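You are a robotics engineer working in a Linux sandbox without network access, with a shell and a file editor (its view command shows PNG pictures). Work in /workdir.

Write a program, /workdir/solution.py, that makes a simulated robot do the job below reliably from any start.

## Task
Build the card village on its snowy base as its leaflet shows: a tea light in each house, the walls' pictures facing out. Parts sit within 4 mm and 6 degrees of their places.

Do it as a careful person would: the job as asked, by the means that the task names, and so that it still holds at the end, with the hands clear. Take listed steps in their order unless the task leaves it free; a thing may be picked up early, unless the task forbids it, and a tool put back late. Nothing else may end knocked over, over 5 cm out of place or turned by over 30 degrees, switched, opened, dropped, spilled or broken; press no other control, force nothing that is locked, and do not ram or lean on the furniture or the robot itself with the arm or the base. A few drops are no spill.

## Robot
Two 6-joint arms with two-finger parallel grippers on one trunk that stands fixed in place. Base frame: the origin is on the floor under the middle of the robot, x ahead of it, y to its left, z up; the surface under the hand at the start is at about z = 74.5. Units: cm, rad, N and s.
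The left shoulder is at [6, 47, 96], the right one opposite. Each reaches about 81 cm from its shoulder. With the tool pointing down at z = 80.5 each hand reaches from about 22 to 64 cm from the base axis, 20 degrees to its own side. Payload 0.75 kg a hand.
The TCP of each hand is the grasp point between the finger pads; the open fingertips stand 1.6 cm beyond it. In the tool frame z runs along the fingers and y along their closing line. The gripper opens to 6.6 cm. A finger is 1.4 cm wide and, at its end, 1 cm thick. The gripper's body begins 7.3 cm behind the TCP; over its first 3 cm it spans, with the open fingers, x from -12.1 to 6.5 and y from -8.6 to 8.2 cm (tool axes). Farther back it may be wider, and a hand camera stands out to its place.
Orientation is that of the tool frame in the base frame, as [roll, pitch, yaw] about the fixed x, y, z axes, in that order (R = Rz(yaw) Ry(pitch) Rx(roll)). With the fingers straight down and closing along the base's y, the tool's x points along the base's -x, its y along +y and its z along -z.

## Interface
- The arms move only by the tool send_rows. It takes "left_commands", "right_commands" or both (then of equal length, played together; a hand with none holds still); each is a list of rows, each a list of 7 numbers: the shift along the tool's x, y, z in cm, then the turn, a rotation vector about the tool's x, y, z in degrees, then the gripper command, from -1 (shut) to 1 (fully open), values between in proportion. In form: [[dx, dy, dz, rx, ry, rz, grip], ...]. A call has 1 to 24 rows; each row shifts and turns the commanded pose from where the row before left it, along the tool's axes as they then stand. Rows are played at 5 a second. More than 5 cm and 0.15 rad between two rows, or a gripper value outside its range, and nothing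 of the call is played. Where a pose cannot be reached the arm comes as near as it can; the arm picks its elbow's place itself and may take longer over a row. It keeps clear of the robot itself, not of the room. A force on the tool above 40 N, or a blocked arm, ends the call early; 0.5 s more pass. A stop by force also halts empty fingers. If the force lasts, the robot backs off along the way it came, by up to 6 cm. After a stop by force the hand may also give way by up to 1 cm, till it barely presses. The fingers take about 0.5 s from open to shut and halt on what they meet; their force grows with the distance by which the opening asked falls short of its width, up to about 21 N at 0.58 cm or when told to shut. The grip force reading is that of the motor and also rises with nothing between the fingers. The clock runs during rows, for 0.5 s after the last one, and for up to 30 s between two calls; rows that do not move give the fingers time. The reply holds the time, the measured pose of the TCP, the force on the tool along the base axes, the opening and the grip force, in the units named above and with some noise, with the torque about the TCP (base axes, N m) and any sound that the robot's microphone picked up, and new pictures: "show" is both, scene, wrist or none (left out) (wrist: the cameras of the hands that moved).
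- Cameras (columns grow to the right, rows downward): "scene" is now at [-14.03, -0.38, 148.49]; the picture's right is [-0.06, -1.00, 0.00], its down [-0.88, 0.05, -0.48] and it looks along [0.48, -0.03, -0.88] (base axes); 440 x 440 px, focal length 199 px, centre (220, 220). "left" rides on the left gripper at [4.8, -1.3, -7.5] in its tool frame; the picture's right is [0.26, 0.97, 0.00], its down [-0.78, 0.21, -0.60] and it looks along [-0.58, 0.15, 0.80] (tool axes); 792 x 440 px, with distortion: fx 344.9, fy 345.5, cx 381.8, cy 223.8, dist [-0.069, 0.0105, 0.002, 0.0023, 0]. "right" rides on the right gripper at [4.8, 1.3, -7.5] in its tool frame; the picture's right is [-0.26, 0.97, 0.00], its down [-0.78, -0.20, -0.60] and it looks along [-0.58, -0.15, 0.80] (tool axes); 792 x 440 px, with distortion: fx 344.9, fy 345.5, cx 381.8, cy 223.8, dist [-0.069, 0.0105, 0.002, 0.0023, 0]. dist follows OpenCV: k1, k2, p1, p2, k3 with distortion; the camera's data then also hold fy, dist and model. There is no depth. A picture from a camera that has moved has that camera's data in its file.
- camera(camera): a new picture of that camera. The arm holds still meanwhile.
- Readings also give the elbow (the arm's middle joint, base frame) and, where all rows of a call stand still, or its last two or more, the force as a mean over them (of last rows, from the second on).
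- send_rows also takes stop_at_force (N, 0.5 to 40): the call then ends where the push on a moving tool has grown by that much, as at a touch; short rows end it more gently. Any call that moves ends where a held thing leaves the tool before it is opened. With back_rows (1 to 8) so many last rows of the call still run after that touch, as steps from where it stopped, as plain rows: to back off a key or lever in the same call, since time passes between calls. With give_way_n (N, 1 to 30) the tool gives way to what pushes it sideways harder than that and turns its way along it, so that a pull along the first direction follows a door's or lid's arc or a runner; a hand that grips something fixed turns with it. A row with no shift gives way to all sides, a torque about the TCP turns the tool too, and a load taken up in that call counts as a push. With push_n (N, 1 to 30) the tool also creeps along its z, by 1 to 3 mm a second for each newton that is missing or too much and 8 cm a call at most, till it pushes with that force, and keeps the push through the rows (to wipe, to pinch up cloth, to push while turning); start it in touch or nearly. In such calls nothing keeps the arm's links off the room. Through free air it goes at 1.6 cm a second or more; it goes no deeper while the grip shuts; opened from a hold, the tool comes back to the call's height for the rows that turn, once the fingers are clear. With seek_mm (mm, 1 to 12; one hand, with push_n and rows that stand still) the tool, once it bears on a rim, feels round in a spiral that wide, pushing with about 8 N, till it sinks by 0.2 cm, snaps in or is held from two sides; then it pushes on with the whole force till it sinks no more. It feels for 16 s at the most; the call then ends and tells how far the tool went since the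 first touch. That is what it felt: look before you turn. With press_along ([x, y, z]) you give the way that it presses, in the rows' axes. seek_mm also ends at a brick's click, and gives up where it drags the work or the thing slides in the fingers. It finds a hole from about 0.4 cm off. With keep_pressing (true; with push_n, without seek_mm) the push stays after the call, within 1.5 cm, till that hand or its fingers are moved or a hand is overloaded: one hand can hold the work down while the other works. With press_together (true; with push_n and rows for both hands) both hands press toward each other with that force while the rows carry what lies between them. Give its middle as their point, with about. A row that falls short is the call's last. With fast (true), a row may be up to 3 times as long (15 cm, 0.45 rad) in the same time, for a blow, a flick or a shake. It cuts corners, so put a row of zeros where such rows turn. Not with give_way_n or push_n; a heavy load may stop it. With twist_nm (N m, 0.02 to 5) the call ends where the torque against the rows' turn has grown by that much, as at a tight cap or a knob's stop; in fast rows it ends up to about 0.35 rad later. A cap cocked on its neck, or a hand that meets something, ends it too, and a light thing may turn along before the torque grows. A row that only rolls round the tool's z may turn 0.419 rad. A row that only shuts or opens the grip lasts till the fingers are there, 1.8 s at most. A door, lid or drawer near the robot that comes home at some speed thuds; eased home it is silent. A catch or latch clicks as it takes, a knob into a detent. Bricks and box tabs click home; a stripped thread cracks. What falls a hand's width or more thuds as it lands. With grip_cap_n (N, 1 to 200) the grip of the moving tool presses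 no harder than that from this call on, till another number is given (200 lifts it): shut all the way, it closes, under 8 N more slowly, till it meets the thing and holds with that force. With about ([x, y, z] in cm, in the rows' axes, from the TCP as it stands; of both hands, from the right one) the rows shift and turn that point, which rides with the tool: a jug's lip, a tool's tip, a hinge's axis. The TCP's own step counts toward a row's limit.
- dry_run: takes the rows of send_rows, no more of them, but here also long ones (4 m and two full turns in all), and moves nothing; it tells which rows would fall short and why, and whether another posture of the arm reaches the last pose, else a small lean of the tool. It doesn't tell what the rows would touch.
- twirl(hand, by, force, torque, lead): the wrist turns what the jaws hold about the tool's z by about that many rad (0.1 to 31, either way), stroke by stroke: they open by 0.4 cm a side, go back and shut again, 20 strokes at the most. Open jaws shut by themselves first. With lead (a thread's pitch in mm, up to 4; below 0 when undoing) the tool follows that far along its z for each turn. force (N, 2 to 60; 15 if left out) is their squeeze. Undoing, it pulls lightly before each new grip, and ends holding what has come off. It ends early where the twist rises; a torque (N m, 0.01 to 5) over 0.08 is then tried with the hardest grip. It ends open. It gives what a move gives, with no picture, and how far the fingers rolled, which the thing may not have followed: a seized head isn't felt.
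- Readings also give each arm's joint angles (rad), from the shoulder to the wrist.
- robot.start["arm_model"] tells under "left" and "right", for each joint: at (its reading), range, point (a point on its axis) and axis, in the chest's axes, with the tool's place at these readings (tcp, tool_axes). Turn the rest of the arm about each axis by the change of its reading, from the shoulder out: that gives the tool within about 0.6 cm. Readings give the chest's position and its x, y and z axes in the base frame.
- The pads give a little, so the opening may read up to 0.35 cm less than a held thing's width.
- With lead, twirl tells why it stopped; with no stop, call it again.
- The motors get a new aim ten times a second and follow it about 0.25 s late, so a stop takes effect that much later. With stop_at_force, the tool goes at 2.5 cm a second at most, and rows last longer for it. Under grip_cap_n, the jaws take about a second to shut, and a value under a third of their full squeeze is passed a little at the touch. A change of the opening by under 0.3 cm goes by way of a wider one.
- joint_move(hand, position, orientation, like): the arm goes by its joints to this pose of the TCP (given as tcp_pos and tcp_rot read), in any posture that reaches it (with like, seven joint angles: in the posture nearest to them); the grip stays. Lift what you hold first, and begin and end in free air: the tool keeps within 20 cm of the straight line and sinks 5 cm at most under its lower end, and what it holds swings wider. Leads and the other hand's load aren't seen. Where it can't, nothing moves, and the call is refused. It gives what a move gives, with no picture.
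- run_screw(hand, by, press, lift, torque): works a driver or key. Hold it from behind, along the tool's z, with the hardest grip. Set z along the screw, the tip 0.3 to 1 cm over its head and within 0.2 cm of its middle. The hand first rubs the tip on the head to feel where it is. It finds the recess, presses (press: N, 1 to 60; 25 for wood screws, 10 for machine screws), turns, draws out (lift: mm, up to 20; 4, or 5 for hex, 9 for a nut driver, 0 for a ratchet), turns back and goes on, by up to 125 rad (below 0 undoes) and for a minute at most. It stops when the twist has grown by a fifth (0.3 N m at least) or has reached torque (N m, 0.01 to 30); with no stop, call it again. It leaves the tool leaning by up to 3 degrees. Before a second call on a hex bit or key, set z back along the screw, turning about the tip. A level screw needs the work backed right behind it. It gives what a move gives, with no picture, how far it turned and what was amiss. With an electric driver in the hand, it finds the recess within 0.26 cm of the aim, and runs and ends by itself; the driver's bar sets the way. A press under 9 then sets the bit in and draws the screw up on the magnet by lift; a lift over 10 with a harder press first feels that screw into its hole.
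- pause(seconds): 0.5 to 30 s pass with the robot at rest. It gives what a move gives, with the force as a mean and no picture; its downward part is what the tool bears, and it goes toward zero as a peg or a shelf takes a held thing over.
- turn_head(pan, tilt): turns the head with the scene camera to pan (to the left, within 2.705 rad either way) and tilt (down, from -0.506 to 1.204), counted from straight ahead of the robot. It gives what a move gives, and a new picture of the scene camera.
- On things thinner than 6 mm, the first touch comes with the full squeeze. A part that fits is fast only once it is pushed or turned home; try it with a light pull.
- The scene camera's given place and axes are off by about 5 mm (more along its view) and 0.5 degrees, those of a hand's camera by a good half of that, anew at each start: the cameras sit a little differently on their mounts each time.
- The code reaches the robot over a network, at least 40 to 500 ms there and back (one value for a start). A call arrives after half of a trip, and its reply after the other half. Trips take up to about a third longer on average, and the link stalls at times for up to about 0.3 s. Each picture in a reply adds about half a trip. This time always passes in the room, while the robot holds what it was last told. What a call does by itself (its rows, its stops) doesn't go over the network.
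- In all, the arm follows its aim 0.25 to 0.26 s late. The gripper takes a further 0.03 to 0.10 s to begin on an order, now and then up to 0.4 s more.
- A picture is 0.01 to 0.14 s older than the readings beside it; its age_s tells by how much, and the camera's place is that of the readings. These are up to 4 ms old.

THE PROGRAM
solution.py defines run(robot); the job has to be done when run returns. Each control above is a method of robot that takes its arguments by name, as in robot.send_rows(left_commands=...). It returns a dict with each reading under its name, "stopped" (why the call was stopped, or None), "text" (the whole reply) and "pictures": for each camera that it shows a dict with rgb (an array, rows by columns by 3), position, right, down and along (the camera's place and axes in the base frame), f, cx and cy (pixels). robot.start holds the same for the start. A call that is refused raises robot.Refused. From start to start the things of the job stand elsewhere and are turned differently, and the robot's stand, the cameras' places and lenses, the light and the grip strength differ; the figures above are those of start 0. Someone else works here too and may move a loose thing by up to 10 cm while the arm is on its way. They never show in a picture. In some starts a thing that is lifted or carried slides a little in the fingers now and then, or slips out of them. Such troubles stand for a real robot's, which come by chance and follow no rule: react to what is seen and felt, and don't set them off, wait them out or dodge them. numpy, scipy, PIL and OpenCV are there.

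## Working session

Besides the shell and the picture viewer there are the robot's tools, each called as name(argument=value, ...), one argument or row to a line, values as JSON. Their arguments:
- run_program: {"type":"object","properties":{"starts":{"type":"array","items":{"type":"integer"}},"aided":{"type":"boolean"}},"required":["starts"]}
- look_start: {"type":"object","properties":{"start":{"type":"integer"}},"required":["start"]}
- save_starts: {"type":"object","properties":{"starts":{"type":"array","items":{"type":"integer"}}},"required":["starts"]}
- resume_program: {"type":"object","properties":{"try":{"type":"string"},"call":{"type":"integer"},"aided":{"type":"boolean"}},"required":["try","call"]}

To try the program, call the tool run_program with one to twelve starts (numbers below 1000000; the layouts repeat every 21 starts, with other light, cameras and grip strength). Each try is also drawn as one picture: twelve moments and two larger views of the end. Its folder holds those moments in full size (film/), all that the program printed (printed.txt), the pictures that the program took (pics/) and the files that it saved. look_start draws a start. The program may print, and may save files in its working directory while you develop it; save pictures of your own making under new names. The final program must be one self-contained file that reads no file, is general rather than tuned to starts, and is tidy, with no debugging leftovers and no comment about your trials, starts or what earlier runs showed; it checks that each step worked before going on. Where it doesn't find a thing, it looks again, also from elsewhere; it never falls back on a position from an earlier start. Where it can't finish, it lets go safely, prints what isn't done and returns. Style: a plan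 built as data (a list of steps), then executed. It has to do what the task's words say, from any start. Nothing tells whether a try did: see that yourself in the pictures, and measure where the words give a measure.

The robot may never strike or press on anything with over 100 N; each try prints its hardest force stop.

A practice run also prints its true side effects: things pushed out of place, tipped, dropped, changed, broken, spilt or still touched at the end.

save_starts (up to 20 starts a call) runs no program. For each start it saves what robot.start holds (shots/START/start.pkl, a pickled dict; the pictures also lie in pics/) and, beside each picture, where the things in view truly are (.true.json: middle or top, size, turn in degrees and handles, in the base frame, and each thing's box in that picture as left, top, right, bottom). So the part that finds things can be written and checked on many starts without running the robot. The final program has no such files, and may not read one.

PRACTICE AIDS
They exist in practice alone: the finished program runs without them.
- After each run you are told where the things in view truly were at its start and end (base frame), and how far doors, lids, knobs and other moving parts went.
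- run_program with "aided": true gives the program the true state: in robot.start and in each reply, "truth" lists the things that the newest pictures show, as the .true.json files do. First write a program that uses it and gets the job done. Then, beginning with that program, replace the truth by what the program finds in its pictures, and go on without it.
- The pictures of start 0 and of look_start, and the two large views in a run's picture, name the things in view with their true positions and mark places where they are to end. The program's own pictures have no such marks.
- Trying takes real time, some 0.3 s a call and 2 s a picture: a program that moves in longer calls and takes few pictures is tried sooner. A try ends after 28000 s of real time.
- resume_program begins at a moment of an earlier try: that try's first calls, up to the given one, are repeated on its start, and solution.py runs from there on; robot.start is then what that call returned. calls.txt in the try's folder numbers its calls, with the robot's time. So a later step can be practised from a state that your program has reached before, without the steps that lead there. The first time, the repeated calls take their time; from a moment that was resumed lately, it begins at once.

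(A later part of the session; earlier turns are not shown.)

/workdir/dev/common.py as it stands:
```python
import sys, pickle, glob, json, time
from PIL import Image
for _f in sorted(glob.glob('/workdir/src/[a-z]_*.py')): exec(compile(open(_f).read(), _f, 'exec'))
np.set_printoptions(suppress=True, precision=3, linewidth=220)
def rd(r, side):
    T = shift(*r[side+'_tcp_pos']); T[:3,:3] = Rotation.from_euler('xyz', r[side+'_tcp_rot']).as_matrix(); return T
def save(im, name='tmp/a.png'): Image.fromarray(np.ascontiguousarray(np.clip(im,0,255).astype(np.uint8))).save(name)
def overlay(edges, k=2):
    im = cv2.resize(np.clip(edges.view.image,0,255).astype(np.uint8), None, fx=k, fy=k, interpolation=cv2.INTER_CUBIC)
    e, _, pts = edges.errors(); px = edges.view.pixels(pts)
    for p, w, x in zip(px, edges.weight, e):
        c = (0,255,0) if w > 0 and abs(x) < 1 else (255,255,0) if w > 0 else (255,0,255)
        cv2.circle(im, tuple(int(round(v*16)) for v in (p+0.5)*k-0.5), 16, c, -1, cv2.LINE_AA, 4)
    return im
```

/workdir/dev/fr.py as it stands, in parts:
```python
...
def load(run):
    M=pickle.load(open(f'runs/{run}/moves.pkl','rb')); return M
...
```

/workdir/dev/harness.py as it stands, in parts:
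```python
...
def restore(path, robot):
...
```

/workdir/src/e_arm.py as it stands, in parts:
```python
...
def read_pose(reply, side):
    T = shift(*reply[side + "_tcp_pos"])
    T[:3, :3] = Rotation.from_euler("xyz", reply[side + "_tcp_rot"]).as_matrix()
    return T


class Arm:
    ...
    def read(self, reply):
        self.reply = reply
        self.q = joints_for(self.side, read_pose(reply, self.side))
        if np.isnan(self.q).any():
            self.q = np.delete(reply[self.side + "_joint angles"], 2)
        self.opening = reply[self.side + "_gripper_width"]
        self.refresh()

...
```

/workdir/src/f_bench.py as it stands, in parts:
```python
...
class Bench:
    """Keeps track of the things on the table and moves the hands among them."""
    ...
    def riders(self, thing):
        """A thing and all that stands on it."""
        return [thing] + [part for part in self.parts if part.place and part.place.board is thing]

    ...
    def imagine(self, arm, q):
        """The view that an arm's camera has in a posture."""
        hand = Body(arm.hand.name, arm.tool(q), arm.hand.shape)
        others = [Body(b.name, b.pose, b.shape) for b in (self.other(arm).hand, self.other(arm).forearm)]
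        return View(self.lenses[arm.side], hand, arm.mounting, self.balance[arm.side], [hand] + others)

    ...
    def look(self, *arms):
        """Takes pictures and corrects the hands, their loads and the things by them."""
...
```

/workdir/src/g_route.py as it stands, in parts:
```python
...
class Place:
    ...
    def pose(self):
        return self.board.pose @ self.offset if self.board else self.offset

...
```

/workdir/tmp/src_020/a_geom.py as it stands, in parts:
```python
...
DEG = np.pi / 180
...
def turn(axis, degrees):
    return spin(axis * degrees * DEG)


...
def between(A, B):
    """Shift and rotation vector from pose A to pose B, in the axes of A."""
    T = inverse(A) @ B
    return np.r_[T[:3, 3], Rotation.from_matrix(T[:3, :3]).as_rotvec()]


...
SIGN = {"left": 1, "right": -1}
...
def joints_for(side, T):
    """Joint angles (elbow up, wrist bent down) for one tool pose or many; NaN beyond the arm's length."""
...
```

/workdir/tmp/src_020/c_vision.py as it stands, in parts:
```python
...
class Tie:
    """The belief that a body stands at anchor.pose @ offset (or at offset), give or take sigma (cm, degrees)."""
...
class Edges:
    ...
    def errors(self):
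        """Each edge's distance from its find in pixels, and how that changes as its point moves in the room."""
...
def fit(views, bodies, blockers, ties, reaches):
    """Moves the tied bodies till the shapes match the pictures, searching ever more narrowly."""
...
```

View /workdir/tmp/b.png

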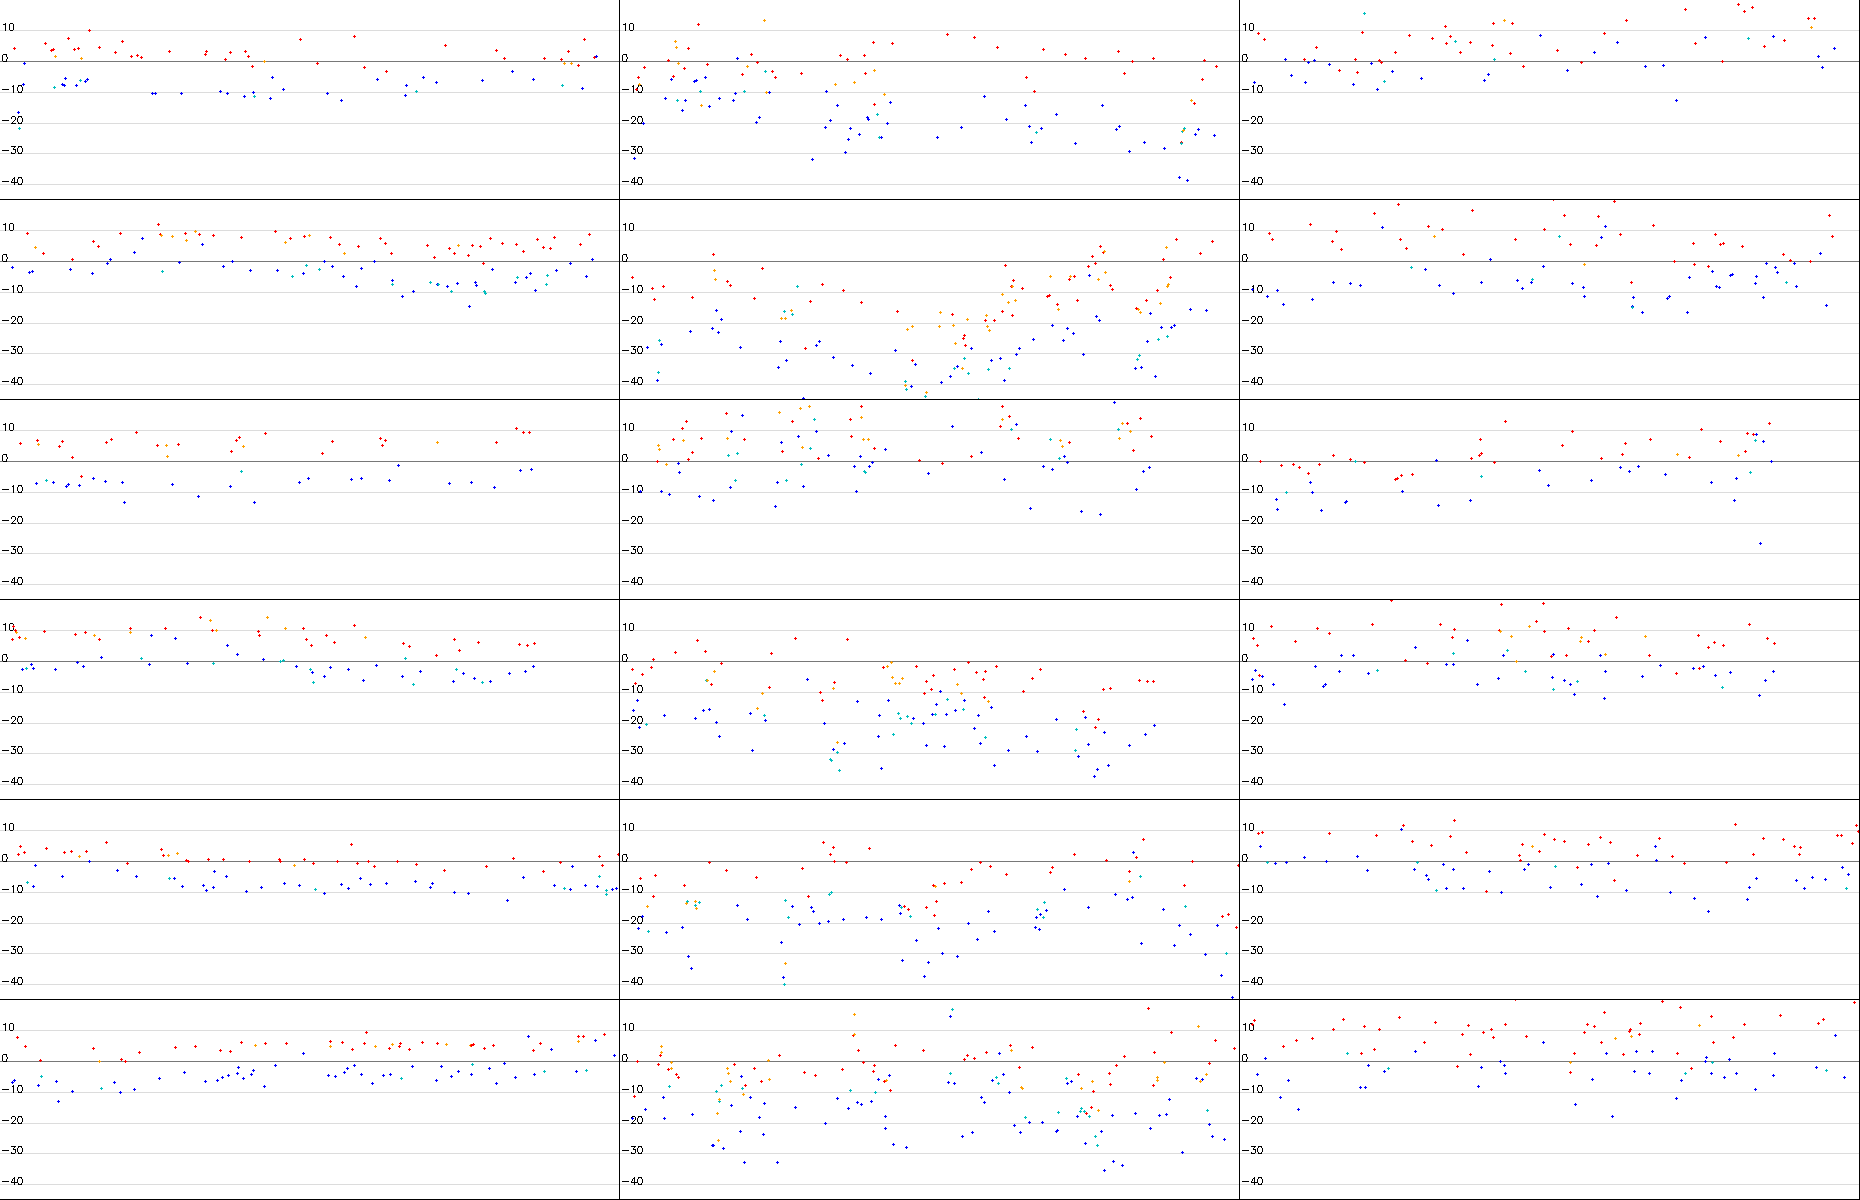

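```bash
cd /workdir; cat > dev/m11.py <<'EOF'
exec(open('dev/common.py').read())
runs=[r for r in sorted(glob.glob('runs/021_*'))]
D=[]
for r in runs:
    M=pickle.load(open(f'{r}/moves.pkl','rb'))
    for side in SIGN: D.append([(q,a,aims,q1,lead) for n,s,q,a,aims,q1,lead in M if s==side])
def lastway(a,aims):
    P=np.vstack([a,aims]); return P[-1]-P[max(len(P)-4,0)]
def evaluate(g_big,g_small,g_w,old=False):
    E={'line':[],'nudge':[]}
    for seq in D:
        lead=np.array([[5,-4,-7,3,2,4],[-6,-32,-20,-4,-8,-7]])/1000; prev=lead.copy(); last=np.zeros(6)
        for q,a,aims,q1,logged in seq:
            way=np.sign(lastway(a,aims)); mv=q1-q; big=abs(mv).max()>0.35
            ok=(way*mv>0.002)
            use=prev if old else lead
            err=np.where(ok,aims[-1]-q1-np.where(way>0,*use),np.nan)
            if not big and ok.any(): E['line' if len(aims)>3 else 'nudge'].append(err)
            e=np.clip(np.nan_to_num(err),-0.012,0.012)
            lead=lead+(g_big if big else g_small)*e
            if not big: lead=lead+g_w*np.outer((1,-1),way*e*(way!=last))
            last=np.where(ok,way,last); prev=logged
    return {k:(np.nanmedian(abs(np.array(v)),0)*1000*1.48).round(1) for k,v in E.items()},{k:(np.nanpercentile(abs(np.array(v)),90,axis=0)*1000).round(1) for k,v in E.items()}
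print('old',*evaluate(0,0,0,True))
for g in [(0.5,0.5,0),(0.8,0.5,0),(0.8,0.8,0),(1,1,0),(0.8,0.8,0.1),(0.8,0.8,0.05),(0.6,0.8,0.1),(0.6,0.6,0.1)]: print(g,*evaluate(*g))
EOF
python dev/m11.py
```

```text
old {'line': array([2.9, 7. , 8.5, 5.3, 7.6, 5.6]), 'nudge': array([3.2, 6.2, 8.5, 6. , 7.8, 6.1])} {'line': array([ 5.3, 12.6, 16.9,  9.7, 14. , 11. ]), 'nudge': array([ 4.8, 11.5, 16.5, 10.5, 12.6, 14. ])}
(0.5, 0.5, 0) {'line': array([2.6, 5.7, 6.7, 5.1, 8.2, 5.6]), 'nudge': array([2.2, 4.4, 6.3, 4.7, 8.8, 4.7])} {'line': array([ 4.8, 10.1, 12.9,  8. , 11.9, 10. ]), 'nudge': array([ 3.6,  8.3, 13.8,  7.2, 13.5,  9.7])}
(0.8, 0.5, 0) {'line': array([2.7, 5.5, 6.8, 4.8, 8.1, 5.7]), 'nudge': array([2.2, 4.4, 6.5, 5. , 9. , 4.4])} {'line': array([ 4.9, 10.1, 12.6,  8.4, 11.9, 10. ]), 'nudge': array([ 3.5,  8.4, 13.4,  8.1, 13.4, 10.2])}
(0.8, 0.8, 0) {'line': array([2.7, 5.7, 7.3, 5.5, 8.5, 5.8]), 'nudge': array([2.3, 4.8, 6.4, 4.9, 9.7, 4.7])} {'line': array([ 4.9, 10.6, 13.5,  8.7, 12.7, 10.7]), 'nudge': array([ 4.2,  9.1, 14.3,  8.3, 14. ,  9.6])}
(1, 1, 0) {'line': array([3. , 5.8, 7.5, 6. , 8.8, 5.9]), 'nudge': array([ 2.6,  4.9,  6.8,  5.4, 10. ,  5.3])} {'line': array([ 5.2, 10.8, 14. ,  9.4, 13.7, 11.1]), 'nudge': array([ 4.4, 10. , 15.2,  8.8, 15.1, 10.1])}
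(0.8, 0.8, 0.1) {'line': array([2.6, 5.6, 7. , 4.3, 7.5, 5.6]), 'nudge': array([2.2, 5. , 6.6, 3.8, 6.2, 4.7])} {'line': array([ 4.8, 10.5, 13.8,  7.5, 11.8, 10.3]), 'nudge': array([ 3.7,  9.3, 14.4,  6.7, 11.8, 10.2])}
(0.8, 0.8, 0.05) {'line': array([2.5, 5.5, 7. , 4.4, 7.2, 5.5]), 'nudge': array([2.2, 5. , 6.4, 3.7, 7.1, 4.8])} {'line': array([ 4.6, 10.2, 13.8,  7.7, 11.4, 10.5]), 'nudge': array([ 3.7,  9.1, 14.1,  6.5, 12. , 10.3])}
(0.6, 0.8, 0.1) {'line': array([2.6, 5.7, 7.1, 4.2, 7.2, 5.8]), 'nudge': array([2.1, 5. , 6.5, 3.5, 6.3, 4.6])} {'line': array([ 4.7, 10.7, 13.9,  7.3, 11.9, 10.5]), 'nudge': array([ 3.8,  9.3, 14.3,  6.6, 11.8,  9.9])}
(0.6, 0.6, 0.1) {'line': array([2.5, 5.5, 6.7, 4.1, 6.6, 5.7]), 'nudge': array([2.1, 4.9, 6.4, 3.6, 5.8, 4.3])} {'line': array([ 4.7, 10.2, 13.7,  7.2, 11.3, 10.2]), 'nudge': array([ 3.4,  8.9, 14.1,  5.8, 11.3,  9.6])}
```

```bash
cd /workdir; cat > dev/m12.py <<'EOF'
exec(open('dev/common.py').read())
M=pickle.load(open(f'runs/{sys.argv[1]}/moves.pkl','rb')); np.set_printoptions(precision=0)
for n,s,q,a,aims,q1,lead in M:
    if int(sys.argv[2])<=n<=int(sys.argv[3]): print(n,s[0],len(aims),'daim',((aims[-1]-a)*1000).round().astype(int),'dq',((q1-q)*1000).round().astype(int),'lag',((aims[-1]-q1)*1000).round().astype(int))
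EOF
python dev/m12.py 021_start19 400 470; sed -n 1,60p dev/m8.py
```

```text
400 r 33 daim [-193 -449  921  171 -273 -453] dq [-196 -480  888  162 -261 -437] lag [ 1 -1 -2  8 -8  2]
403 l 59 daim [  605  1340 -1123  -681  -716   318] dq [  592  1346 -1129  -664  -699   304] lag [  9 -23   4 -15 -12  13]
405 r 3 daim [ 16  21  19  25 -34 -31] dq [  5  18  15  25 -31 -33] lag [ 14  -1  -2   6 -11   4]
406 r 6 daim [ 0 21  0  0  0  0] dq [ 1  9  5  0 -3 -1] lag [13 11 -7  6 -8  4]
407 r 6 daim [  0  15 -33   0   0   0] dq [ -1  16 -27   5   4   0] lag [ 14  10 -13   1 -12   4]
408 r 13 daim [-5  0 -3 -1  6 -2] dq [  3   9 -17  -3   2  -2] lag [ 6  1  1  3 -8  4]
410 r 3 daim [  1 -72  40   2  -7  15] dq [  0 -42  41   2  -6  11] lag [  8 -29   0   3  -9   8]
412 r 3 daim [-10  30   3   0  -2   0] dq [ 0  4  7 -3 -3  9] lag [-3 -1 -5  7 -7 -1]
413 r 3 daim [  0   0 -22   0  -2   0] dq [-3  0 -4  0 -4 -4] lag [  0  -1 -24   7  -5   3]
414 r 3 daim [12  0 16  0  0  0] dq [ 0  4 -2  1  3 -2] lag [12 -5 -5  6 -8  5]
415 r 3 daim [2 0 4 0 0 0] dq [ 0 -1  6  3 -2 -3] lag [14 -4 -7  3 -6  8]
416 r 6 daim [ 0 20  0  0  0  0] dq [ 1  9  1 -1  3  0] lag [13  7 -8  4 -9  8]
417 r 2 daim [ -1 -51   3   2  -1   2] dq [  1 -17   0  -2   2  10] lag [ 11 -27  -5   8 -12   0]
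419 r 3 daim [  0  30 -24   0  -3   0] dq [  0   5 -12   3  -4  -3] lag [ 11  -1 -17   2 -12   5]
420 r 3 daim [ 0  3 13  0  0  0] dq [ 1  2  1 -5 -7  0] lag [10  0 -5  7 -5  5]
421 r 3 daim [1 0 8 0 5 0] dq [ 0  2 10  4 11  0] lag [ 11  -2  -7   4 -11   5]
422 r 3 daim [-14   0 -19   0  -3   0] dq [ -3   2  -7   0 -12   1] lag [  0  -4 -19   4  -1   4]
423 r 3 daim [ 12 -25  15   0   1   0] dq [ 0  0 -1  0  8  1] lag [ 12 -28  -2   4  -8   3]
424 r 3 daim [2 0 4 0 0 0] dq [ 2 -3  7  2 -3 -1] lag [ 11 -25  -5   2  -5   4]
425 r 6 daim [ 0 43  0  0  0  0] dq [ 3 12  3  4 -2 -3] lag [ 8  7 -8 -2 -3  7]
426 r 2 daim [-13 -51   3  -6  -2   1] dq [ -5 -16   1  -6   0   0] lag [  0 -28  -6  -2  -6   7]
428 r 7 daim [ 0 50  0  0  0  0] dq [-4 15  1 -3 -2  5] lag [ 4  6 -6  2 -6  3]
429 r 2 daim [ 13 -50   2   9  -2 -15] dq [  6 -15   0   2   0  -8] lag [ 11 -29  -4   9  -8  -3]
431 r 3 daim [  0  30 -19   0  -2   0] dq [ 0  4 -6  7 -6 -9] lag [ 11  -3 -18   2  -4   5]
432 r 3 daim [ 0  0 14  0  0  0] dq [ 1  1  3 -1  1  2] lag [10 -3 -6  3 -5  4]
433 r 6 daim [ 0 22  0  0  0  0] dq [ 0 12  1 -2  7 -2] lag [ 10   7  -7   5 -12   5]
434 r 2 daim [  0 -52   5 -12   3  20] dq [  1 -16   1 -11   3  14] lag [  9 -29  -4   3 -12  11]
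436 r 3 daim [  0  31 -23   0  -4   0] dq [  0   1  -6   3 -10   0] lag [  9   1 -20   2  -6   6]
437 r 3 daim [ 2  4 14  0  0  0] dq [ 1  8 -2  0  3  2] lag [10 -3 -5  2 -9  4]
438 r 6 daim [ 0 18  0  0  0  0] dq [ 1 12  2  0 -6  2] lag [ 9  3 -7  2 -2  2]
439 r 5 daim [  0  15 -23   0   0   0] dq [  0  17 -11  -3   3   0] lag [  9   1 -19   5  -5   2]
441 r 3 daim [  0 -16   0  -2   0   0] dq [ 0  1 -4  1  5 -4] lag [  9 -16 -14   2 -10   6]
442 r 3 daim [0 0 0 0 0 0] dq [ 1 -1  1  0 -4  1] lag [  8 -15 -15   2  -5   5]
443 r 10 daim [ -61 -118   23  -49   97   25] dq [ -51 -105   10  -46   96   17] lag [ -2 -28  -2   0  -4  13]
447 l 55 daim [ -603 -1346  1128   681   713  -325] dq [ -593 -1361  1142   667   697  -310] lag [ -7 -18   0   4   3  -3]
448 r 3 daim [0 0 0 0 0 0] dq [-3 -5  4  0  0  0] lag [  2 -24  -5   0  -7  13]
451 r 34 daim [ 240  138 -348 -610  318 3710] dq [ 231  115 -333 -607  313 3704] lag [ 11   0 -20  -4  -1  19]
453 r 11 daim [  -8   68   71    1 -125   -1] dq [   1   65   62   -6 -129    7] lag [  2   2 -10   4   3  10]
454 r 3 daim [0 0 0 0 0 0] dq [ 0  1 -1  1  1  1] lag [  2   1 -10   2   1   9]
455 r 6 daim [  0 -67 -38   0  58  -7] dq [  0 -42 -20   2  54   0] lag [  2 -23 -27   1   6   2]
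456 r 20 daim [ 310 -132   30    5  149 -635] dq [ 305 -157    9    4  161 -639] lag [ 7  2 -6  2 -6  5]
458 l 30 daim [ -56  877 -138 1406 -484 -819] dq [ -56  873 -137 1393 -483 -815] lag [ -5 -12  -4  16   1  -8]
460 r 3 daim [-11   0  -9   0   0   0] dq [ 0  2 -1  0  1  0] lag [ -6   0 -21   2  -3   5]
461 r 3 daim [-5  0 -3  0  0  0] dq [-9  0 -2  1 -5  0] lag [ -2   0 -21   1   1   4]
462 r 14 daim [  29  106   73    9 -168    6] dq [  21  105   60    5 -163    8] lag [ 5  1 -9  5 -3  2]
463 r 16 daim [ -13    5  -22   -3    8 -710] dq [  -4    7  -14    1    9 -704] lag [ -3  -1 -17   1  -5  -5]
464 r 3 daim [-17 -55  64  -2 -21 -17] dq [-13 -30  51  -2 -21 -13] lag [ -7 -26  -5   1  -5  -9]
465 r 4 daim [  0  53  19   4 -45   0] dq [ -2  25  19   5 -41 -12] lag [-4  2 -4  0 -8  2]
467 r 3 daim [ -3   5 -15   0  -2   0] dq [-2 10 -5  0 -2  0] lag [ -6  -3 -17   1  -6   0]
468 r 5 daim [ 0 16  0  0  0  0] dq [-2 13  0  1 -5 -2] lag [ -4   0 -18   0   0   2]
469 r 5 daim [  0  16 -11   0   0   0] dq [ -1  18 -14   0   8  -1] lag [ -4  -2 -14   0  -9   3]
exec(open('dev/layouts.py').read().split("if __name__=='__main__':\n    ims")[0])
st=pickle.load(open('shots/0/start.pkl','rb'))
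ims=[]
for f,side,op in (('runs/016_start0/pics/142_right.png','right',1.6),('runs/015_start0/pics/147_left.png','left',1.6),('runs/015_start0/pics/147_right.png','right',6.6),('runs/016_start0/pics/111_right.png','right',3.62)):
    p=dict(st['pictures'][side]); p['rgb']=np.array(Image.open(f).convert('RGB'))
    v=View(p,Body('h',np.eye(4)),mount(side)); im=p['rgb'].copy()
    U,V=np.meshgrid(np.arange(0,792,6),np.arange(0,440,6))
    n=cv2.undistortPoints(np.stack([U,V],-1).reshape(-1,1,2).astype(float),np.array([[v.focal[0],0,v.centre[0]],[0,v.focal[1],v.centre[1]],[0,0,1]]),np.array(v.distortion))[:,0]
    pts=apply(v.pose,np.c_[n,np.ones(len(n))]*30)
    h=v.hidden(pts,hand_shape(side,op).triangles)
    for u,w in zip(U.ravel()[h],V.ravel()[h]): cv2.circle(im,(int(u),int(w)),1,(0,255,0),-1)
    ims.append(im[::-1,::-1])
save(np.vstack([np.hstack(ims[:2]),np.hstack(ims[2:])]),'tmp/b.png')
```

```bash
cd /workdir; cat > dev/m13.py <<'EOF'
exec(open('dev/common.py').read())
L=pickle.load(open(f'runs/{sys.argv[1]}/log.pkl','rb')); side=sys.argv[4]; p=None
for n,name,kw,r in L:
    q=joints_for(side,read_pose(r,side)); j=np.delete(r[side+'_joint angles'],2); T=read_pose(r,side)
    if int(sys.argv[2])<=n<=int(sys.argv[3]): print(n,[k[0] for k in kw if 'comm' in k],'dq',((q-p[0])*1000).round().astype(int),'dj',((j-p[1])*1000).round().astype(int),'pose',(between(p[2],T)*(10,10,10,1000,1000,1000)).round(1), r[side+'_tcp_pos'],r[side+'_tcp_rot'])
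    p=q,j,T
EOF
python dev/m13.py 021_start19 400 450 right | cut -c1-200
```

```text
400 ['r'] dq [ -24  110   55   69 -127 -132] dj [ -23  109   54   68 -127 -131] pose [37.7 -6.8 53.1 -2.  -2.   0. ] [48.82, -20.15, 85.09] [-3.14, 0.496, -1.609]
401 ['l'] dq [-1  2  1 -1  0  2] dj [-2  1  2  0  0  0] pose [ 1.3  0.1  0.7 -1.3  2.   3.5] [48.81, -20.23, 84.97] [3.14, 0.494, -1.613]
402 ['l'] dq [-1  1  2  2 -1 -3] dj [-1  2  1  0  0  0] pose [ 1.1  0.4  0.7 -1.5 -0.   0.9] [48.77, -20.29, 84.86] [3.138, 0.494, -1.614]
403 ['l'] dq [-1  0  1  1 -1 -2] dj [0 0 0 0 0 0] pose [0.5 0.1 0.2 0.  0.  0. ] [48.76, -20.32, 84.82] [3.138, 0.494, -1.614]
404 ['r', 'l'] dq [0 0 0 0 1 2] dj [0 0 0 0 0 0] pose [ 0.1  0.1  0.1 -1.1 -0.   1.8] [48.75, -20.32, 84.81] [3.136, 0.494, -1.616]
405 ['r'] dq [  5  18  15  25 -31 -33] dj [  5  19  16  26 -30 -33] pose [ 3.   2.1 11.3  0.7 -7.  -6.2] [48.55, -20.04, 83.67] [3.14, 0.501, -1.609]
406 ['r'] dq [ 1  9  5  0 -3 -1] dj [ 0  9  5  2 -5 -2] pose [ 3.5  2.4  4.8 -8.6  6.   4.4] [48.31, -20.11, 83.08] [3.129, 0.495, -1.614]
407 ['r'] dq [ -1  16 -27   5   4   0] dj [  0  16 -26   4   5   2] pose [-3.  -6.   1.6  4.5 -8.  -1. ] [48.92, -19.79, 83.08] [3.134, 0.503, -1.613]
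408 ['r'] dq [  3   9 -17  -3   2  -2] dj [  2   8 -17   0   2  -5] pose [-2.4 -3.   1.2  2.7 -1.  -9.6] [49.23, -19.54, 83.09] [3.142, 0.504, -1.602]
409 ['r', 'l'] dq [0 0 0 0 0 0] dj [0 0 2 0 0 0] pose [ 0.   0.1 -0.   0.   0.   0. ] [49.22, -19.54, 83.09] [3.142, 0.504, -1.602]
410 ['r'] dq [  0 -42  41   2  -6  11] dj [  1 -41  38  -2  -4  14] pose [-1.5  6.8 -9.9  7.  -2.  12.3] [48.53, -19.87, 84.03] [-3.141, 0.506, -1.616]
411 ['r', 'l'] dq [ 0 -1  1  0  0  0] dj [0 0 0 0 0 0] pose [-0.1  0.3 -0.2  0.   0.   0. ] [48.5, -19.87, 84.05] [-3.141, 0.506, -1.616]
412 ['r'] dq [ 0  4  7 -3 -3  9] dj [-1  1  9 -4 -5  7] pose [ 3.3  1.9  2.7 -4.9  6.9 11.4] [48.3, -20.02, 83.65] [3.131, 0.499, -1.629]
413 ['r'] dq [-3  0 -4  0 -4 -4] dj [-2  0 -6  0 -1 -2] pose [-0.2 -3.  -1.4  9.3 -2.  -3.5] [48.6, -20.09, 83.78] [-3.141, 0.501, -1.625]
414 ['r'] dq [ 0  4 -2  1  3 -2] dj [ 0  4  0  2  0 -2] pose [ 0.2  0.4  1.1 -4.7  0.  -0.9] [48.56, -20.05, 83.67] [3.138, 0.501, -1.624]
415 ['r'] dq [ 0 -1  6  3 -2 -3] dj [ 2  0  4  2  0 -3] pose [ 0.8  1.6  0.9 -2.5 -0.   0.9] [48.4, -20.07, 83.55] [3.135, 0.501, -1.625]
416 ['r'] dq [ 1  9  1 -1  3  0] dj [ 0  8  3  2  0 -2] pose [  2.6   2.1   3.8 -10.6   5.    2.7] [48.19, -20.1, 83.09] [3.123, 0.496, -1.628]
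417 ['r'] dq [  1 -17   0  -2   2  10] dj [  0 -17   0  -4   3  10] pose [-4.6 -0.8 -6.5 10.  -5.  -0.1] [48.29, -20.01, 83.88] [3.133, 0.501, -1.628]
418 ['r', 'l'] dq [ 0 -1  0  2  1 -2] dj [1 0 0 2 0 0] pose [-0.4  0.  -0.3 -0.  -2.  -0. ] [48.29, -19.99, 83.93] [3.133, 0.503, -1.628]
419 ['r'] dq [  0   5 -12   3  -4  -3] dj [  0   5 -10   3  -3  -5] pose [-2.6 -4.  -0.2  9.8 -6.  -4.4] [48.7, -19.79, 84.07] [-3.138, 0.509, -1.623]
420 ['r'] dq [ 1  2  1 -5 -7  0] dj [ 0  2 -2 -5 -7  0] pose [ 1.4 -0.4  1.4  3.5  5.  -2.7] [48.74, -19.85, 83.88] [-3.133, 0.504, -1.62]
421 ['r'] dq [ 0  2 10  4 11  0] dj [ 0  2 11  5 10  0] pose [  2.7   5.6   2.4 -20.3   3.    7. ] [48.18, -19.94, 83.53] [3.126, 0.501, -1.628]
422 ['r'] dq [ -3   2  -7   0 -12   1] dj [ -3   2  -7  -1 -10   2] pose [-0.4 -5.5 -1.5 18.1 -3.   1.7] [48.73, -20.0, 83.67] [-3.14, 0.504, -1.63]
423 ['r'] dq [ 0  0 -1  0  8  1] dj [0 0 0 1 7 0] pose [-0.4  1.3 -0.2 -7.2  0.   0. ] [48.6, -19.97, 83.71] [3.136, 0.504, -1.63]
424 ['r'] dq [ 2 -3  7  2 -3 -1] dj [ 3 -4  7  0 -4  0] pose [-0.2  1.9  0.3 -1.   0.   0. ] [48.41, -19.93, 83.69] [3.135, 0.504, -1.63]
425 ['r'] dq [ 3 12  3  4 -2 -3] dj [ 2 10  1  4  0 -2] pose [  2.3   2.7   5.8 -11.1   3.    3.5] [48.14, -19.84, 83.07] [3.122, 0.501, -1.634]
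426 ['r'] dq [ -5 -16   1  -6   0   0] dj [ -3 -15   0  -7   2   0] pose [-1.7 -2.9 -7.5 14.6 -1.9 -6.2] [48.43, -20.07, 83.8] [3.14, 0.503, -1.627]
427 ['r', 'l'] dq [ 0  0 -1  0  2 -1] dj [-2  0  0  0  0  0] pose [-0.  -0.1 -0.2 -1.   0.  -1.8] [48.44, -20.08, 83.82] [3.14, 0.503, -1.625]
428 ['r'] dq [-4 15  1 -3 -2  5] dj [-4 15  2  0 -5  2] pose [ 6.2  0.5  5.5 -8.8  8.9 13.3] [48.37, -20.35, 83.04] [3.124, 0.494, -1.64]
429 ['r'] dq [  6 -15   0   2   0  -8] dj [  7 -15   0   2   3  -9] pose [ -6.8   0.3  -5.1   8.7  -7.8 -19.4] [48.37, -19.99, 83.81] [-3.14, 0.502, -1.618]
430 ['r', 'l'] dq [0 0 0 0 0 0] dj [0 0 0 0 0 0] pose [-0.   0.1 -0.1  0.   0.   0. ] [48.36, -19.99, 83.82] [-3.14, 0.502, -1.618]
431 ['r'] dq [ 0  4 -6  7 -6 -9] dj [ 0  3 -5  5 -7 -7] pose [-1.3 -2.4  0.7  6.6 -6.  -4.3] [48.61, -19.85, 83.82] [-3.131, 0.508, -1.613]
432 ['r'] dq [ 1  1  3 -1  1  2] dj [ 0  2  3  2  2 -2] pose [ 0.6  1.4  1.  -4.   2.   1.7] [48.47, -19.85, 83.7] [-3.136, 0.506, -1.615]
433 ['r'] dq [ 0 12  1 -2  7 -2] dj [ 0 10  0 -4  5  0] pose [  4.    3.    4.9 -16.7   7.    2.7] [48.17, -19.95, 83.08] [3.129, 0.499, -1.618]
434 ['r'] dq [  1 -16   1 -11   3  14] dj [  2 -15   0 -12   5  18] pose [-2.8 -0.6 -6.3  9.   2.   0. ] [48.24, -20.01, 83.77] [3.138, 0.497, -1.618]
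435 ['r', 'l'] dq [ 0  0  0 -2  0  6] dj [ 0  0  0 -2  0  5] pose [ 0.  -0.1 -0.1  0.4  1.   4.4] [48.25, -20.02, 83.78] [3.136, 0.496, -1.623]
436 ['r'] dq [  0   1  -6   3 -10   0] dj [  0   0  -5   4 -12   0] pose [-1.7 -3.9 -0.7 14.2 -5.   0. ] [48.65, -19.92, 83.92] [-3.133, 0.501, -1.623]
437 ['r'] dq [ 1  8 -2  0  3  2] dj [ 0 10 -3 -2  5  2] pose [ 1.5  1.2  3.2 -8.3  3.   3.5] [48.53, -19.89, 83.57] [3.14, 0.498, -1.627]
438 ['r'] dq [ 1 12  2  0 -6  2] dj [ 2 11  3  2 -8  0] pose [ 3.5  1.1  5.5 -5.2  6.   7.1] [48.42, -19.93, 82.92] [3.131, 0.492, -1.635]
439 ['r'] dq [  0  17 -11  -3   3   0] dj [ 0 15 -9 -2  1  0] pose [ 2.3 -1.   4.9 -7.   5.   0.1] [48.52, -19.91, 82.38] [3.124, 0.487, -1.635]
440 ['r', 'l'] dq [ 0  1 -1  0  0  0] dj [ 0  2 -1  0  0  0] pose [-0.  -0.1  0.2  0.   0.   0. ] [48.53, -19.9, 82.36] [3.124, 0.487, -1.635]
441 ['r'] dq [ 0  1 -4  1  5 -4] dj [ 0  0 -4 -2  6  0] pose [-1.  -0.1 -0.4 -2.3 -1.9 -4.5] [48.55, -19.83, 82.44] [3.124, 0.489, -1.63]
442 ['r'] dq [ 1 -1  1  0 -4  1] dj [ 0  0 -2  0 -2  0] pose [-0.2 -0.5 -0.1  4.   0.   0. ] [48.6, -19.82, 82.46] [3.128, 0.489, -1.63]
443 ['r'] dq [ -51 -105   10  -46   96   17] dj [ -51 -105   11  -45   96   14] pose [  0.7  -2.9 -51.6   7.3   2.1  -8.8] [48.81, -22.32, 86.98] [3.14, 0.487, -1.62]
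444 ['r', 'l'] dq [ 0  1 -1  0  3  0] dj [0 0 0 0 0 0] pose [ 0.1  0.1 -0.  -2.   0.   0. ] [48.8, -22.33, 86.98] [3.138, 0.487, -1.62]
445 ['l'] dq [-2 -2  1  0  1  0] dj [-1 -3  2  0  0  2] pose [ 0.5 -0.  -0.7  0.5 -0.   0.9] [48.8, -22.41, 87.02] [3.138, 0.487, -1.621]
446 ['l'] dq [-1 -2  2  0  0  1] dj [ 0 -2  1  0  0  0] pose [ 0.2  0.1 -0.5  0.9 -0.   1.8] [48.79, -22.45, 87.06] [3.138, 0.487, -1.623]
447 ['l'] dq [ 0 -1  1  0  0 -1] dj [0 0 0 0 2 0] pose [ 0.2  0.2 -0.2  0.   0.   0. ] [48.77, -22.48, 87.07] [3.138, 0.487, -1.623]
448 ['r'] dq [0 0 0 0 0 0] dj [-2  0  0  0  0  0] pose [ 0.  -0.  -0.1  0.   0.   0. ] [48.77, -22.49, 87.08] [3.138, 0.487, -1.623]
449 ['r'] dq [ 105    2  -91 -264  131 1611] dj [ 105    4  -90 -264  132 1609] pose [ -12.4   18.1   -2.3  100.4  207.6 1331.4] [47.01, -21.41, 87.87] [2.86, 0.019, -2.95]
450 ['r'] dq [ 127  112 -241 -343  181 2093] dj [ 125  111 -241 -340  178 2092] pose [ -20.7   11.1   -1.9  207.  -283.7 1793.3] [48.84, -20.02, 88.4] [3.107, 0.016, 1.522]
```

```bash
cd /workdir; cat > dev/l1.py <<'EOF'
exec(open('dev/common.py').read()); exec(open('dev/harness.py').read())
class R: n=0
Bench.note=lambda *a,**k: None
def load(f):
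    b=restore(f,R()); b.shoot=lambda *arms:[b.imagine(a,a.q) for a in arms]; return b
def label(b,p):
    o=p.place.offset; h='r' if o[0,3]<0 else 'b'
    return h+p.kind[0]+('' if p.kind!='window' else 'i' if abs(o[0,3])<4 else 'o')
if __name__=='__main__':
  run=sys.argv[1]
  for f in sorted(glob.glob(f'runs/{run}/look*.pkl')):
    n=int(f[-8:-4])
    if not int(sys.argv[2])<=n<=int(sys.argv[3]): continue
    b=load(f); b.look(*b.shot); out=[]
    for p in b.riders(b.base)[1:]:
        if not p.place.slot: continue
        res=[]
        for lean in (-5.7,0,5.7):
            p.pose=p.place.pose@turn(X,lean)
            sets,_=fit(b.latest,[p],b.things,[Tie(p,p.pose,(0.08,0.04,0.03,0.6,0.2,0.3))],(3,1.5))
            w=sum((e.weight*(abs(e.errors()[0])<1)).sum() for e in sets)
            res.append((w,between(p.place.pose,p.pose)[3]/DEG))
        p.pose=p.place.pose
        k=int(np.argmax([r[0] for r in res])); s=sorted(r[0] for r in res)
        if s[2]>8: out.append(f"{label(b,p)}:{'-0+'[k]}{abs(res[k][1]):.1f}({s[2]:.0f}/{s[1]:.0f})")
    print(n,''.join(a.side[0] for a in b.shot),*out,flush=True)
EOF
(python dev/l1.py 021_start22 150 720 > tmp/l1.txt 2>&1 &); time python dev/l1.py 021_start21 250 830
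```

```text
254 lr
258 lr bd:00.1(187/27)
266 r bd:00.4(18/9)
280 rl bd:00.3(102/41)
288 rl bd:00.1(86/36)
292 rl rd:00.1(112/42) bd:00.0(130/41)
298 r bd:00.0(14/13)
310 rl rd:00.1(20/10) bd:00.1(57/25)
315 rl rd:00.1(16/8) bd:00.0(50/24)
319 rl rd:00.1(14/7) bd:00.0(58/22) bg:-5.7(43/18)
326 l rd:00.0(30/18) bd:+5.7(9/6) bg:-5.6(25/14)
337 lr
341 lr
345 lr
352 l
361 lr rd:00.1(44/27) bd:00.1(36/15) bg:-5.2(24/16)
366 lr rd:00.1(35/22) bd:00.0(33/14) bg:-4.8(33/15)
370 lr rd:00.1(50/29) bd:00.0(35/14) rg:+4.2(111/33) bg:-4.4(64/16)
376 l
384 lr rd:00.0(55/16) bd:00.0(52/14) rg:+5.4(19/13) bg:-5.6(18/11)
390 lr rd:00.0(29/12) bd:00.0(51/15) rg:+4.3(109/24) bg:-5.6(35/19)
393 lr rd:00.9(27/13) bd:00.0(51/13) rg:+4.3(123/20) bg:-5.7(35/18)
400 lr rd:-6.3(22/11) bd:00.0(51/20) rg:00.1(23/19) bg:-5.5(65/13)
402 lr rd:+5.5(31/13) bd:00.0(50/13) rg:00.0(135/23) bg:-5.5(72/14)
406 lr rd:+5.5(27/8) bd:00.1(44/15) rg:00.0(107/24) bg:-5.5(61/12)
410 lr rwo:00.0(48/9) rd:+5.5(45/19) bd:00.1(52/18) rg:00.0(117/22) bg:-5.5(116/13)
417 r
427 rl rwo:00.4(84/40) rd:+5.5(46/11) bd:00.1(27/19) rg:00.1(47/16) bg:-5.7(37/9)
439 rl rwo:00.0(86/41) rd:+5.4(58/13) bd:00.1(87/9) rg:00.2(26/15) bg:-5.7(28/10)
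442 rl rwo:00.0(88/40) rd:+5.5(69/9) bd:00.1(86/7) rg:+5.3(42/4) bg:-5.8(22/4)
446 rl rwo:00.1(94/41) rd:+5.5(51/12) rwi:00.1(38/17) bd:00.1(100/12) rg:+5.4(46/7) bg:-5.6(50/9)
452 r rwi:00.6(41/15) rg:+5.3(86/10) bg:-5.6(9/0)
471 rl rwi:+5.5(28/25) bd:00.0(13/4) rg:+5.8(17/6) bg:-5.6(50/6)
476 rl bg:-5.6(36/7)
480 rl rwi:00.1(19/17) bd:00.1(13/5) bg:-5.7(42/5)
488 r
501 rl rwo:00.2(87/24) rd:+5.8(20/10) rwi:00.2(38/9) bd:00.1(52/19) rg:+5.2(135/24) bg:-5.7(107/6)
507 rl rwo:00.0(89/11) rd:+5.6(18/7) rwi:00.3(43/10) bd:00.1(15/6) rg:+5.3(135/18)
511 rl rwo:00.0(88/19) rd:+5.6(20/9) rwi:00.4(50/12) bd:00.2(16/7) rg:+5.3(140/20)
515 rl rwo:00.1(95/16) rd:+5.6(22/9) rwi:00.2(64/14) bd:00.0(30/9) rg:+5.3(134/12) bwi:00.2(97/26)
521 r rg:+5.2(39/0)
531 rl rd:+5.7(12/0) rwi:+5.7(11/10) bd:00.2(50/5) rg:+5.6(32/7) bwi:00.0(15/6)
540 rl rwi:+5.7(9/8) bd:00.1(41/4) rg:+5.8(17/4) bwi:00.0(14/2)
544 rl bd:00.1(48/6) rg:+5.8(13/4) bwi:00.1(13/6)
552 r
560 rl rwo:00.1(11/1) rd:+6.0(83/23) rwi:00.3(9/2) bd:00.0(133/39) rg:+5.7(15/9) bwi:00.2(99/15) bg:-5.7(12/9)
569 rl rwo:00.0(12/4) rd:+6.0(84/23) rwi:00.4(47/5) bd:+5.5(139/39) rg:+5.4(31/11) bwi:00.1(98/16) bg:-5.7(9/8)
573 rl rwo:00.0(11/2) rd:+5.9(84/24) rwi:00.2(36/4) bd:+5.5(159/44) rg:+5.6(23/8) bwi:00.1(98/17) bg:-5.7(12/8)
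577 rl rwo:00.1(19/5) bwo:00.3(29/7) rd:+5.9(86/24) rwi:00.2(48/6) bd:+5.6(127/39) rg:+5.5(34/16) bwi:00.1(114/16) bg:-5.7(10/8)
584 l rwo:00.3(37/23) rg:+5.3(94/13) bwi:00.1(14/8)
594 lr bwo:00.0(101/14) rd:+5.6(24/2) rwi:00.6(57/20) bd:+5.7(26/9) rg:+5.5(82/10) bwi:00.3(81/12) bg:00.1(19/16)
601 lr bwo:00.1(101/13) rd:+5.6(15/2) rwi:+5.4(19/18) bd:+5.7(25/8) rg:+5.8(56/10) bwi:00.4(93/13) bg:00.1(20/14)
605 lr bwo:00.1(110/14) rwi:+5.5(18/17) bd:+5.7(21/8) rg:+5.6(54/11) bwi:00.2(92/9) bg:00.0(19/15)
613 r bwo:00.6(69/39) rg:+5.7(10/4)
624 rl bd:+5.7(29/9) bwi:00.0(65/7) bg:00.3(9/1)
629 rl bd:+5.9(14/3) bwi:00.2(44/8)
633 rl bd:+5.5(11/2) bwi:-6.0(26/6)
639 r rwi:00.2(11/8) rg:+5.6(33/4)
649 rl bd:+5.7(16/7) rg:+5.5(54/8) bwi:-5.4(117/31)
655 rl rwi:00.2(22/17) bd:+5.6(9/5) rg:+5.4(56/8) bwi:-5.6(63/28)
659 rl rwi:+6.0(14/8) bd:+5.6(13/4) rg:+5.4(49/8) bwi:-6.0(47/25)
665 r
674 r bd:00.0(29/3)
683 rl bd:00.0(12/8) rg:+5.6(49/5) bwi:-5.4(101/36) bg:+5.3(14/10)
689 rl bd:00.0(22/5) rg:+5.5(46/5) bwi:-5.6(63/27) bg:+5.2(15/8)
690 rl bd:00.5(24/12) rg:+5.5(47/6) bwi:-5.5(65/32) bg:+5.1(15/9)
694 rl bd:00.5(29/6) rg:+5.5(49/6) bwi:-5.8(46/30) bg:00.0(8/8)
702 l
710 lr rd:+5.6(76/35) bd:00.3(61/24)
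715 lr rd:+5.4(72/33) bd:00.4(62/28)
719 lr rwo:+5.8(14/12) rs:00.1(49/27) rd:+5.4(90/39) bd:00.3(79/31) bwi:-5.8(28/17)
726 r bwo:-6.0(34/6)
738 rl bd:00.0(74/22) bwi:-6.0(16/3)
742 rl bd:00.0(70/17) bwi:-6.1(13/2)
746 rl bwo:-6.0(25/12) bs:+5.2(67/20) bd:00.0(75/25) bwi:-6.3(10/5)
752 r bwo:-5.8(35/24) bs:+5.1(41/8) bd:00.1(9/3)
764 rl bs:+5.6(45/12) rwi:00.0(10/6) bd:00.1(87/17) bwi:-5.9(28/15)
772 rl bwo:-5.9(10/6) rd:+5.8(18/1) bs:+6.0(27/20) bd:00.1(88/15) bwi:-5.8(26/16)
776 rl bs:00.0(40/12) bd:00.0(82/17) bwi:-5.8(25/14)
783 l rwo:00.1(36/6) rg:+5.5(31/5)
797 lr rs:00.0(55/21) rd:+5.7(60/10) rwi:+5.7(15/13) bwi:-6.1(38/10)
803 lr rs:00.7(75/16) rd:+5.6(93/15) rwi:00.0(12/10) bd:00.2(12/3) bwi:-6.1(32/11)
807 lr rs:00.7(68/23) rd:+5.6(88/20) rwi:+5.8(14/13) bd:00.5(41/3) bwi:-6.2(50/22)
812 l rs:00.9(28/5)
818 r bwo:-6.0(38/19) bs:00.0(17/2) bd:+6.0(9/5)
822 r bd:00.2(75/13)
828 l rwo:00.2(11/2) rs:00.8(48/21) bd:00.2(9/3) rg:+5.7(50/4) bwi:-5.9(44/21)
real	2m20.323s
user	2m18.754s
sys	0m0.378s
```

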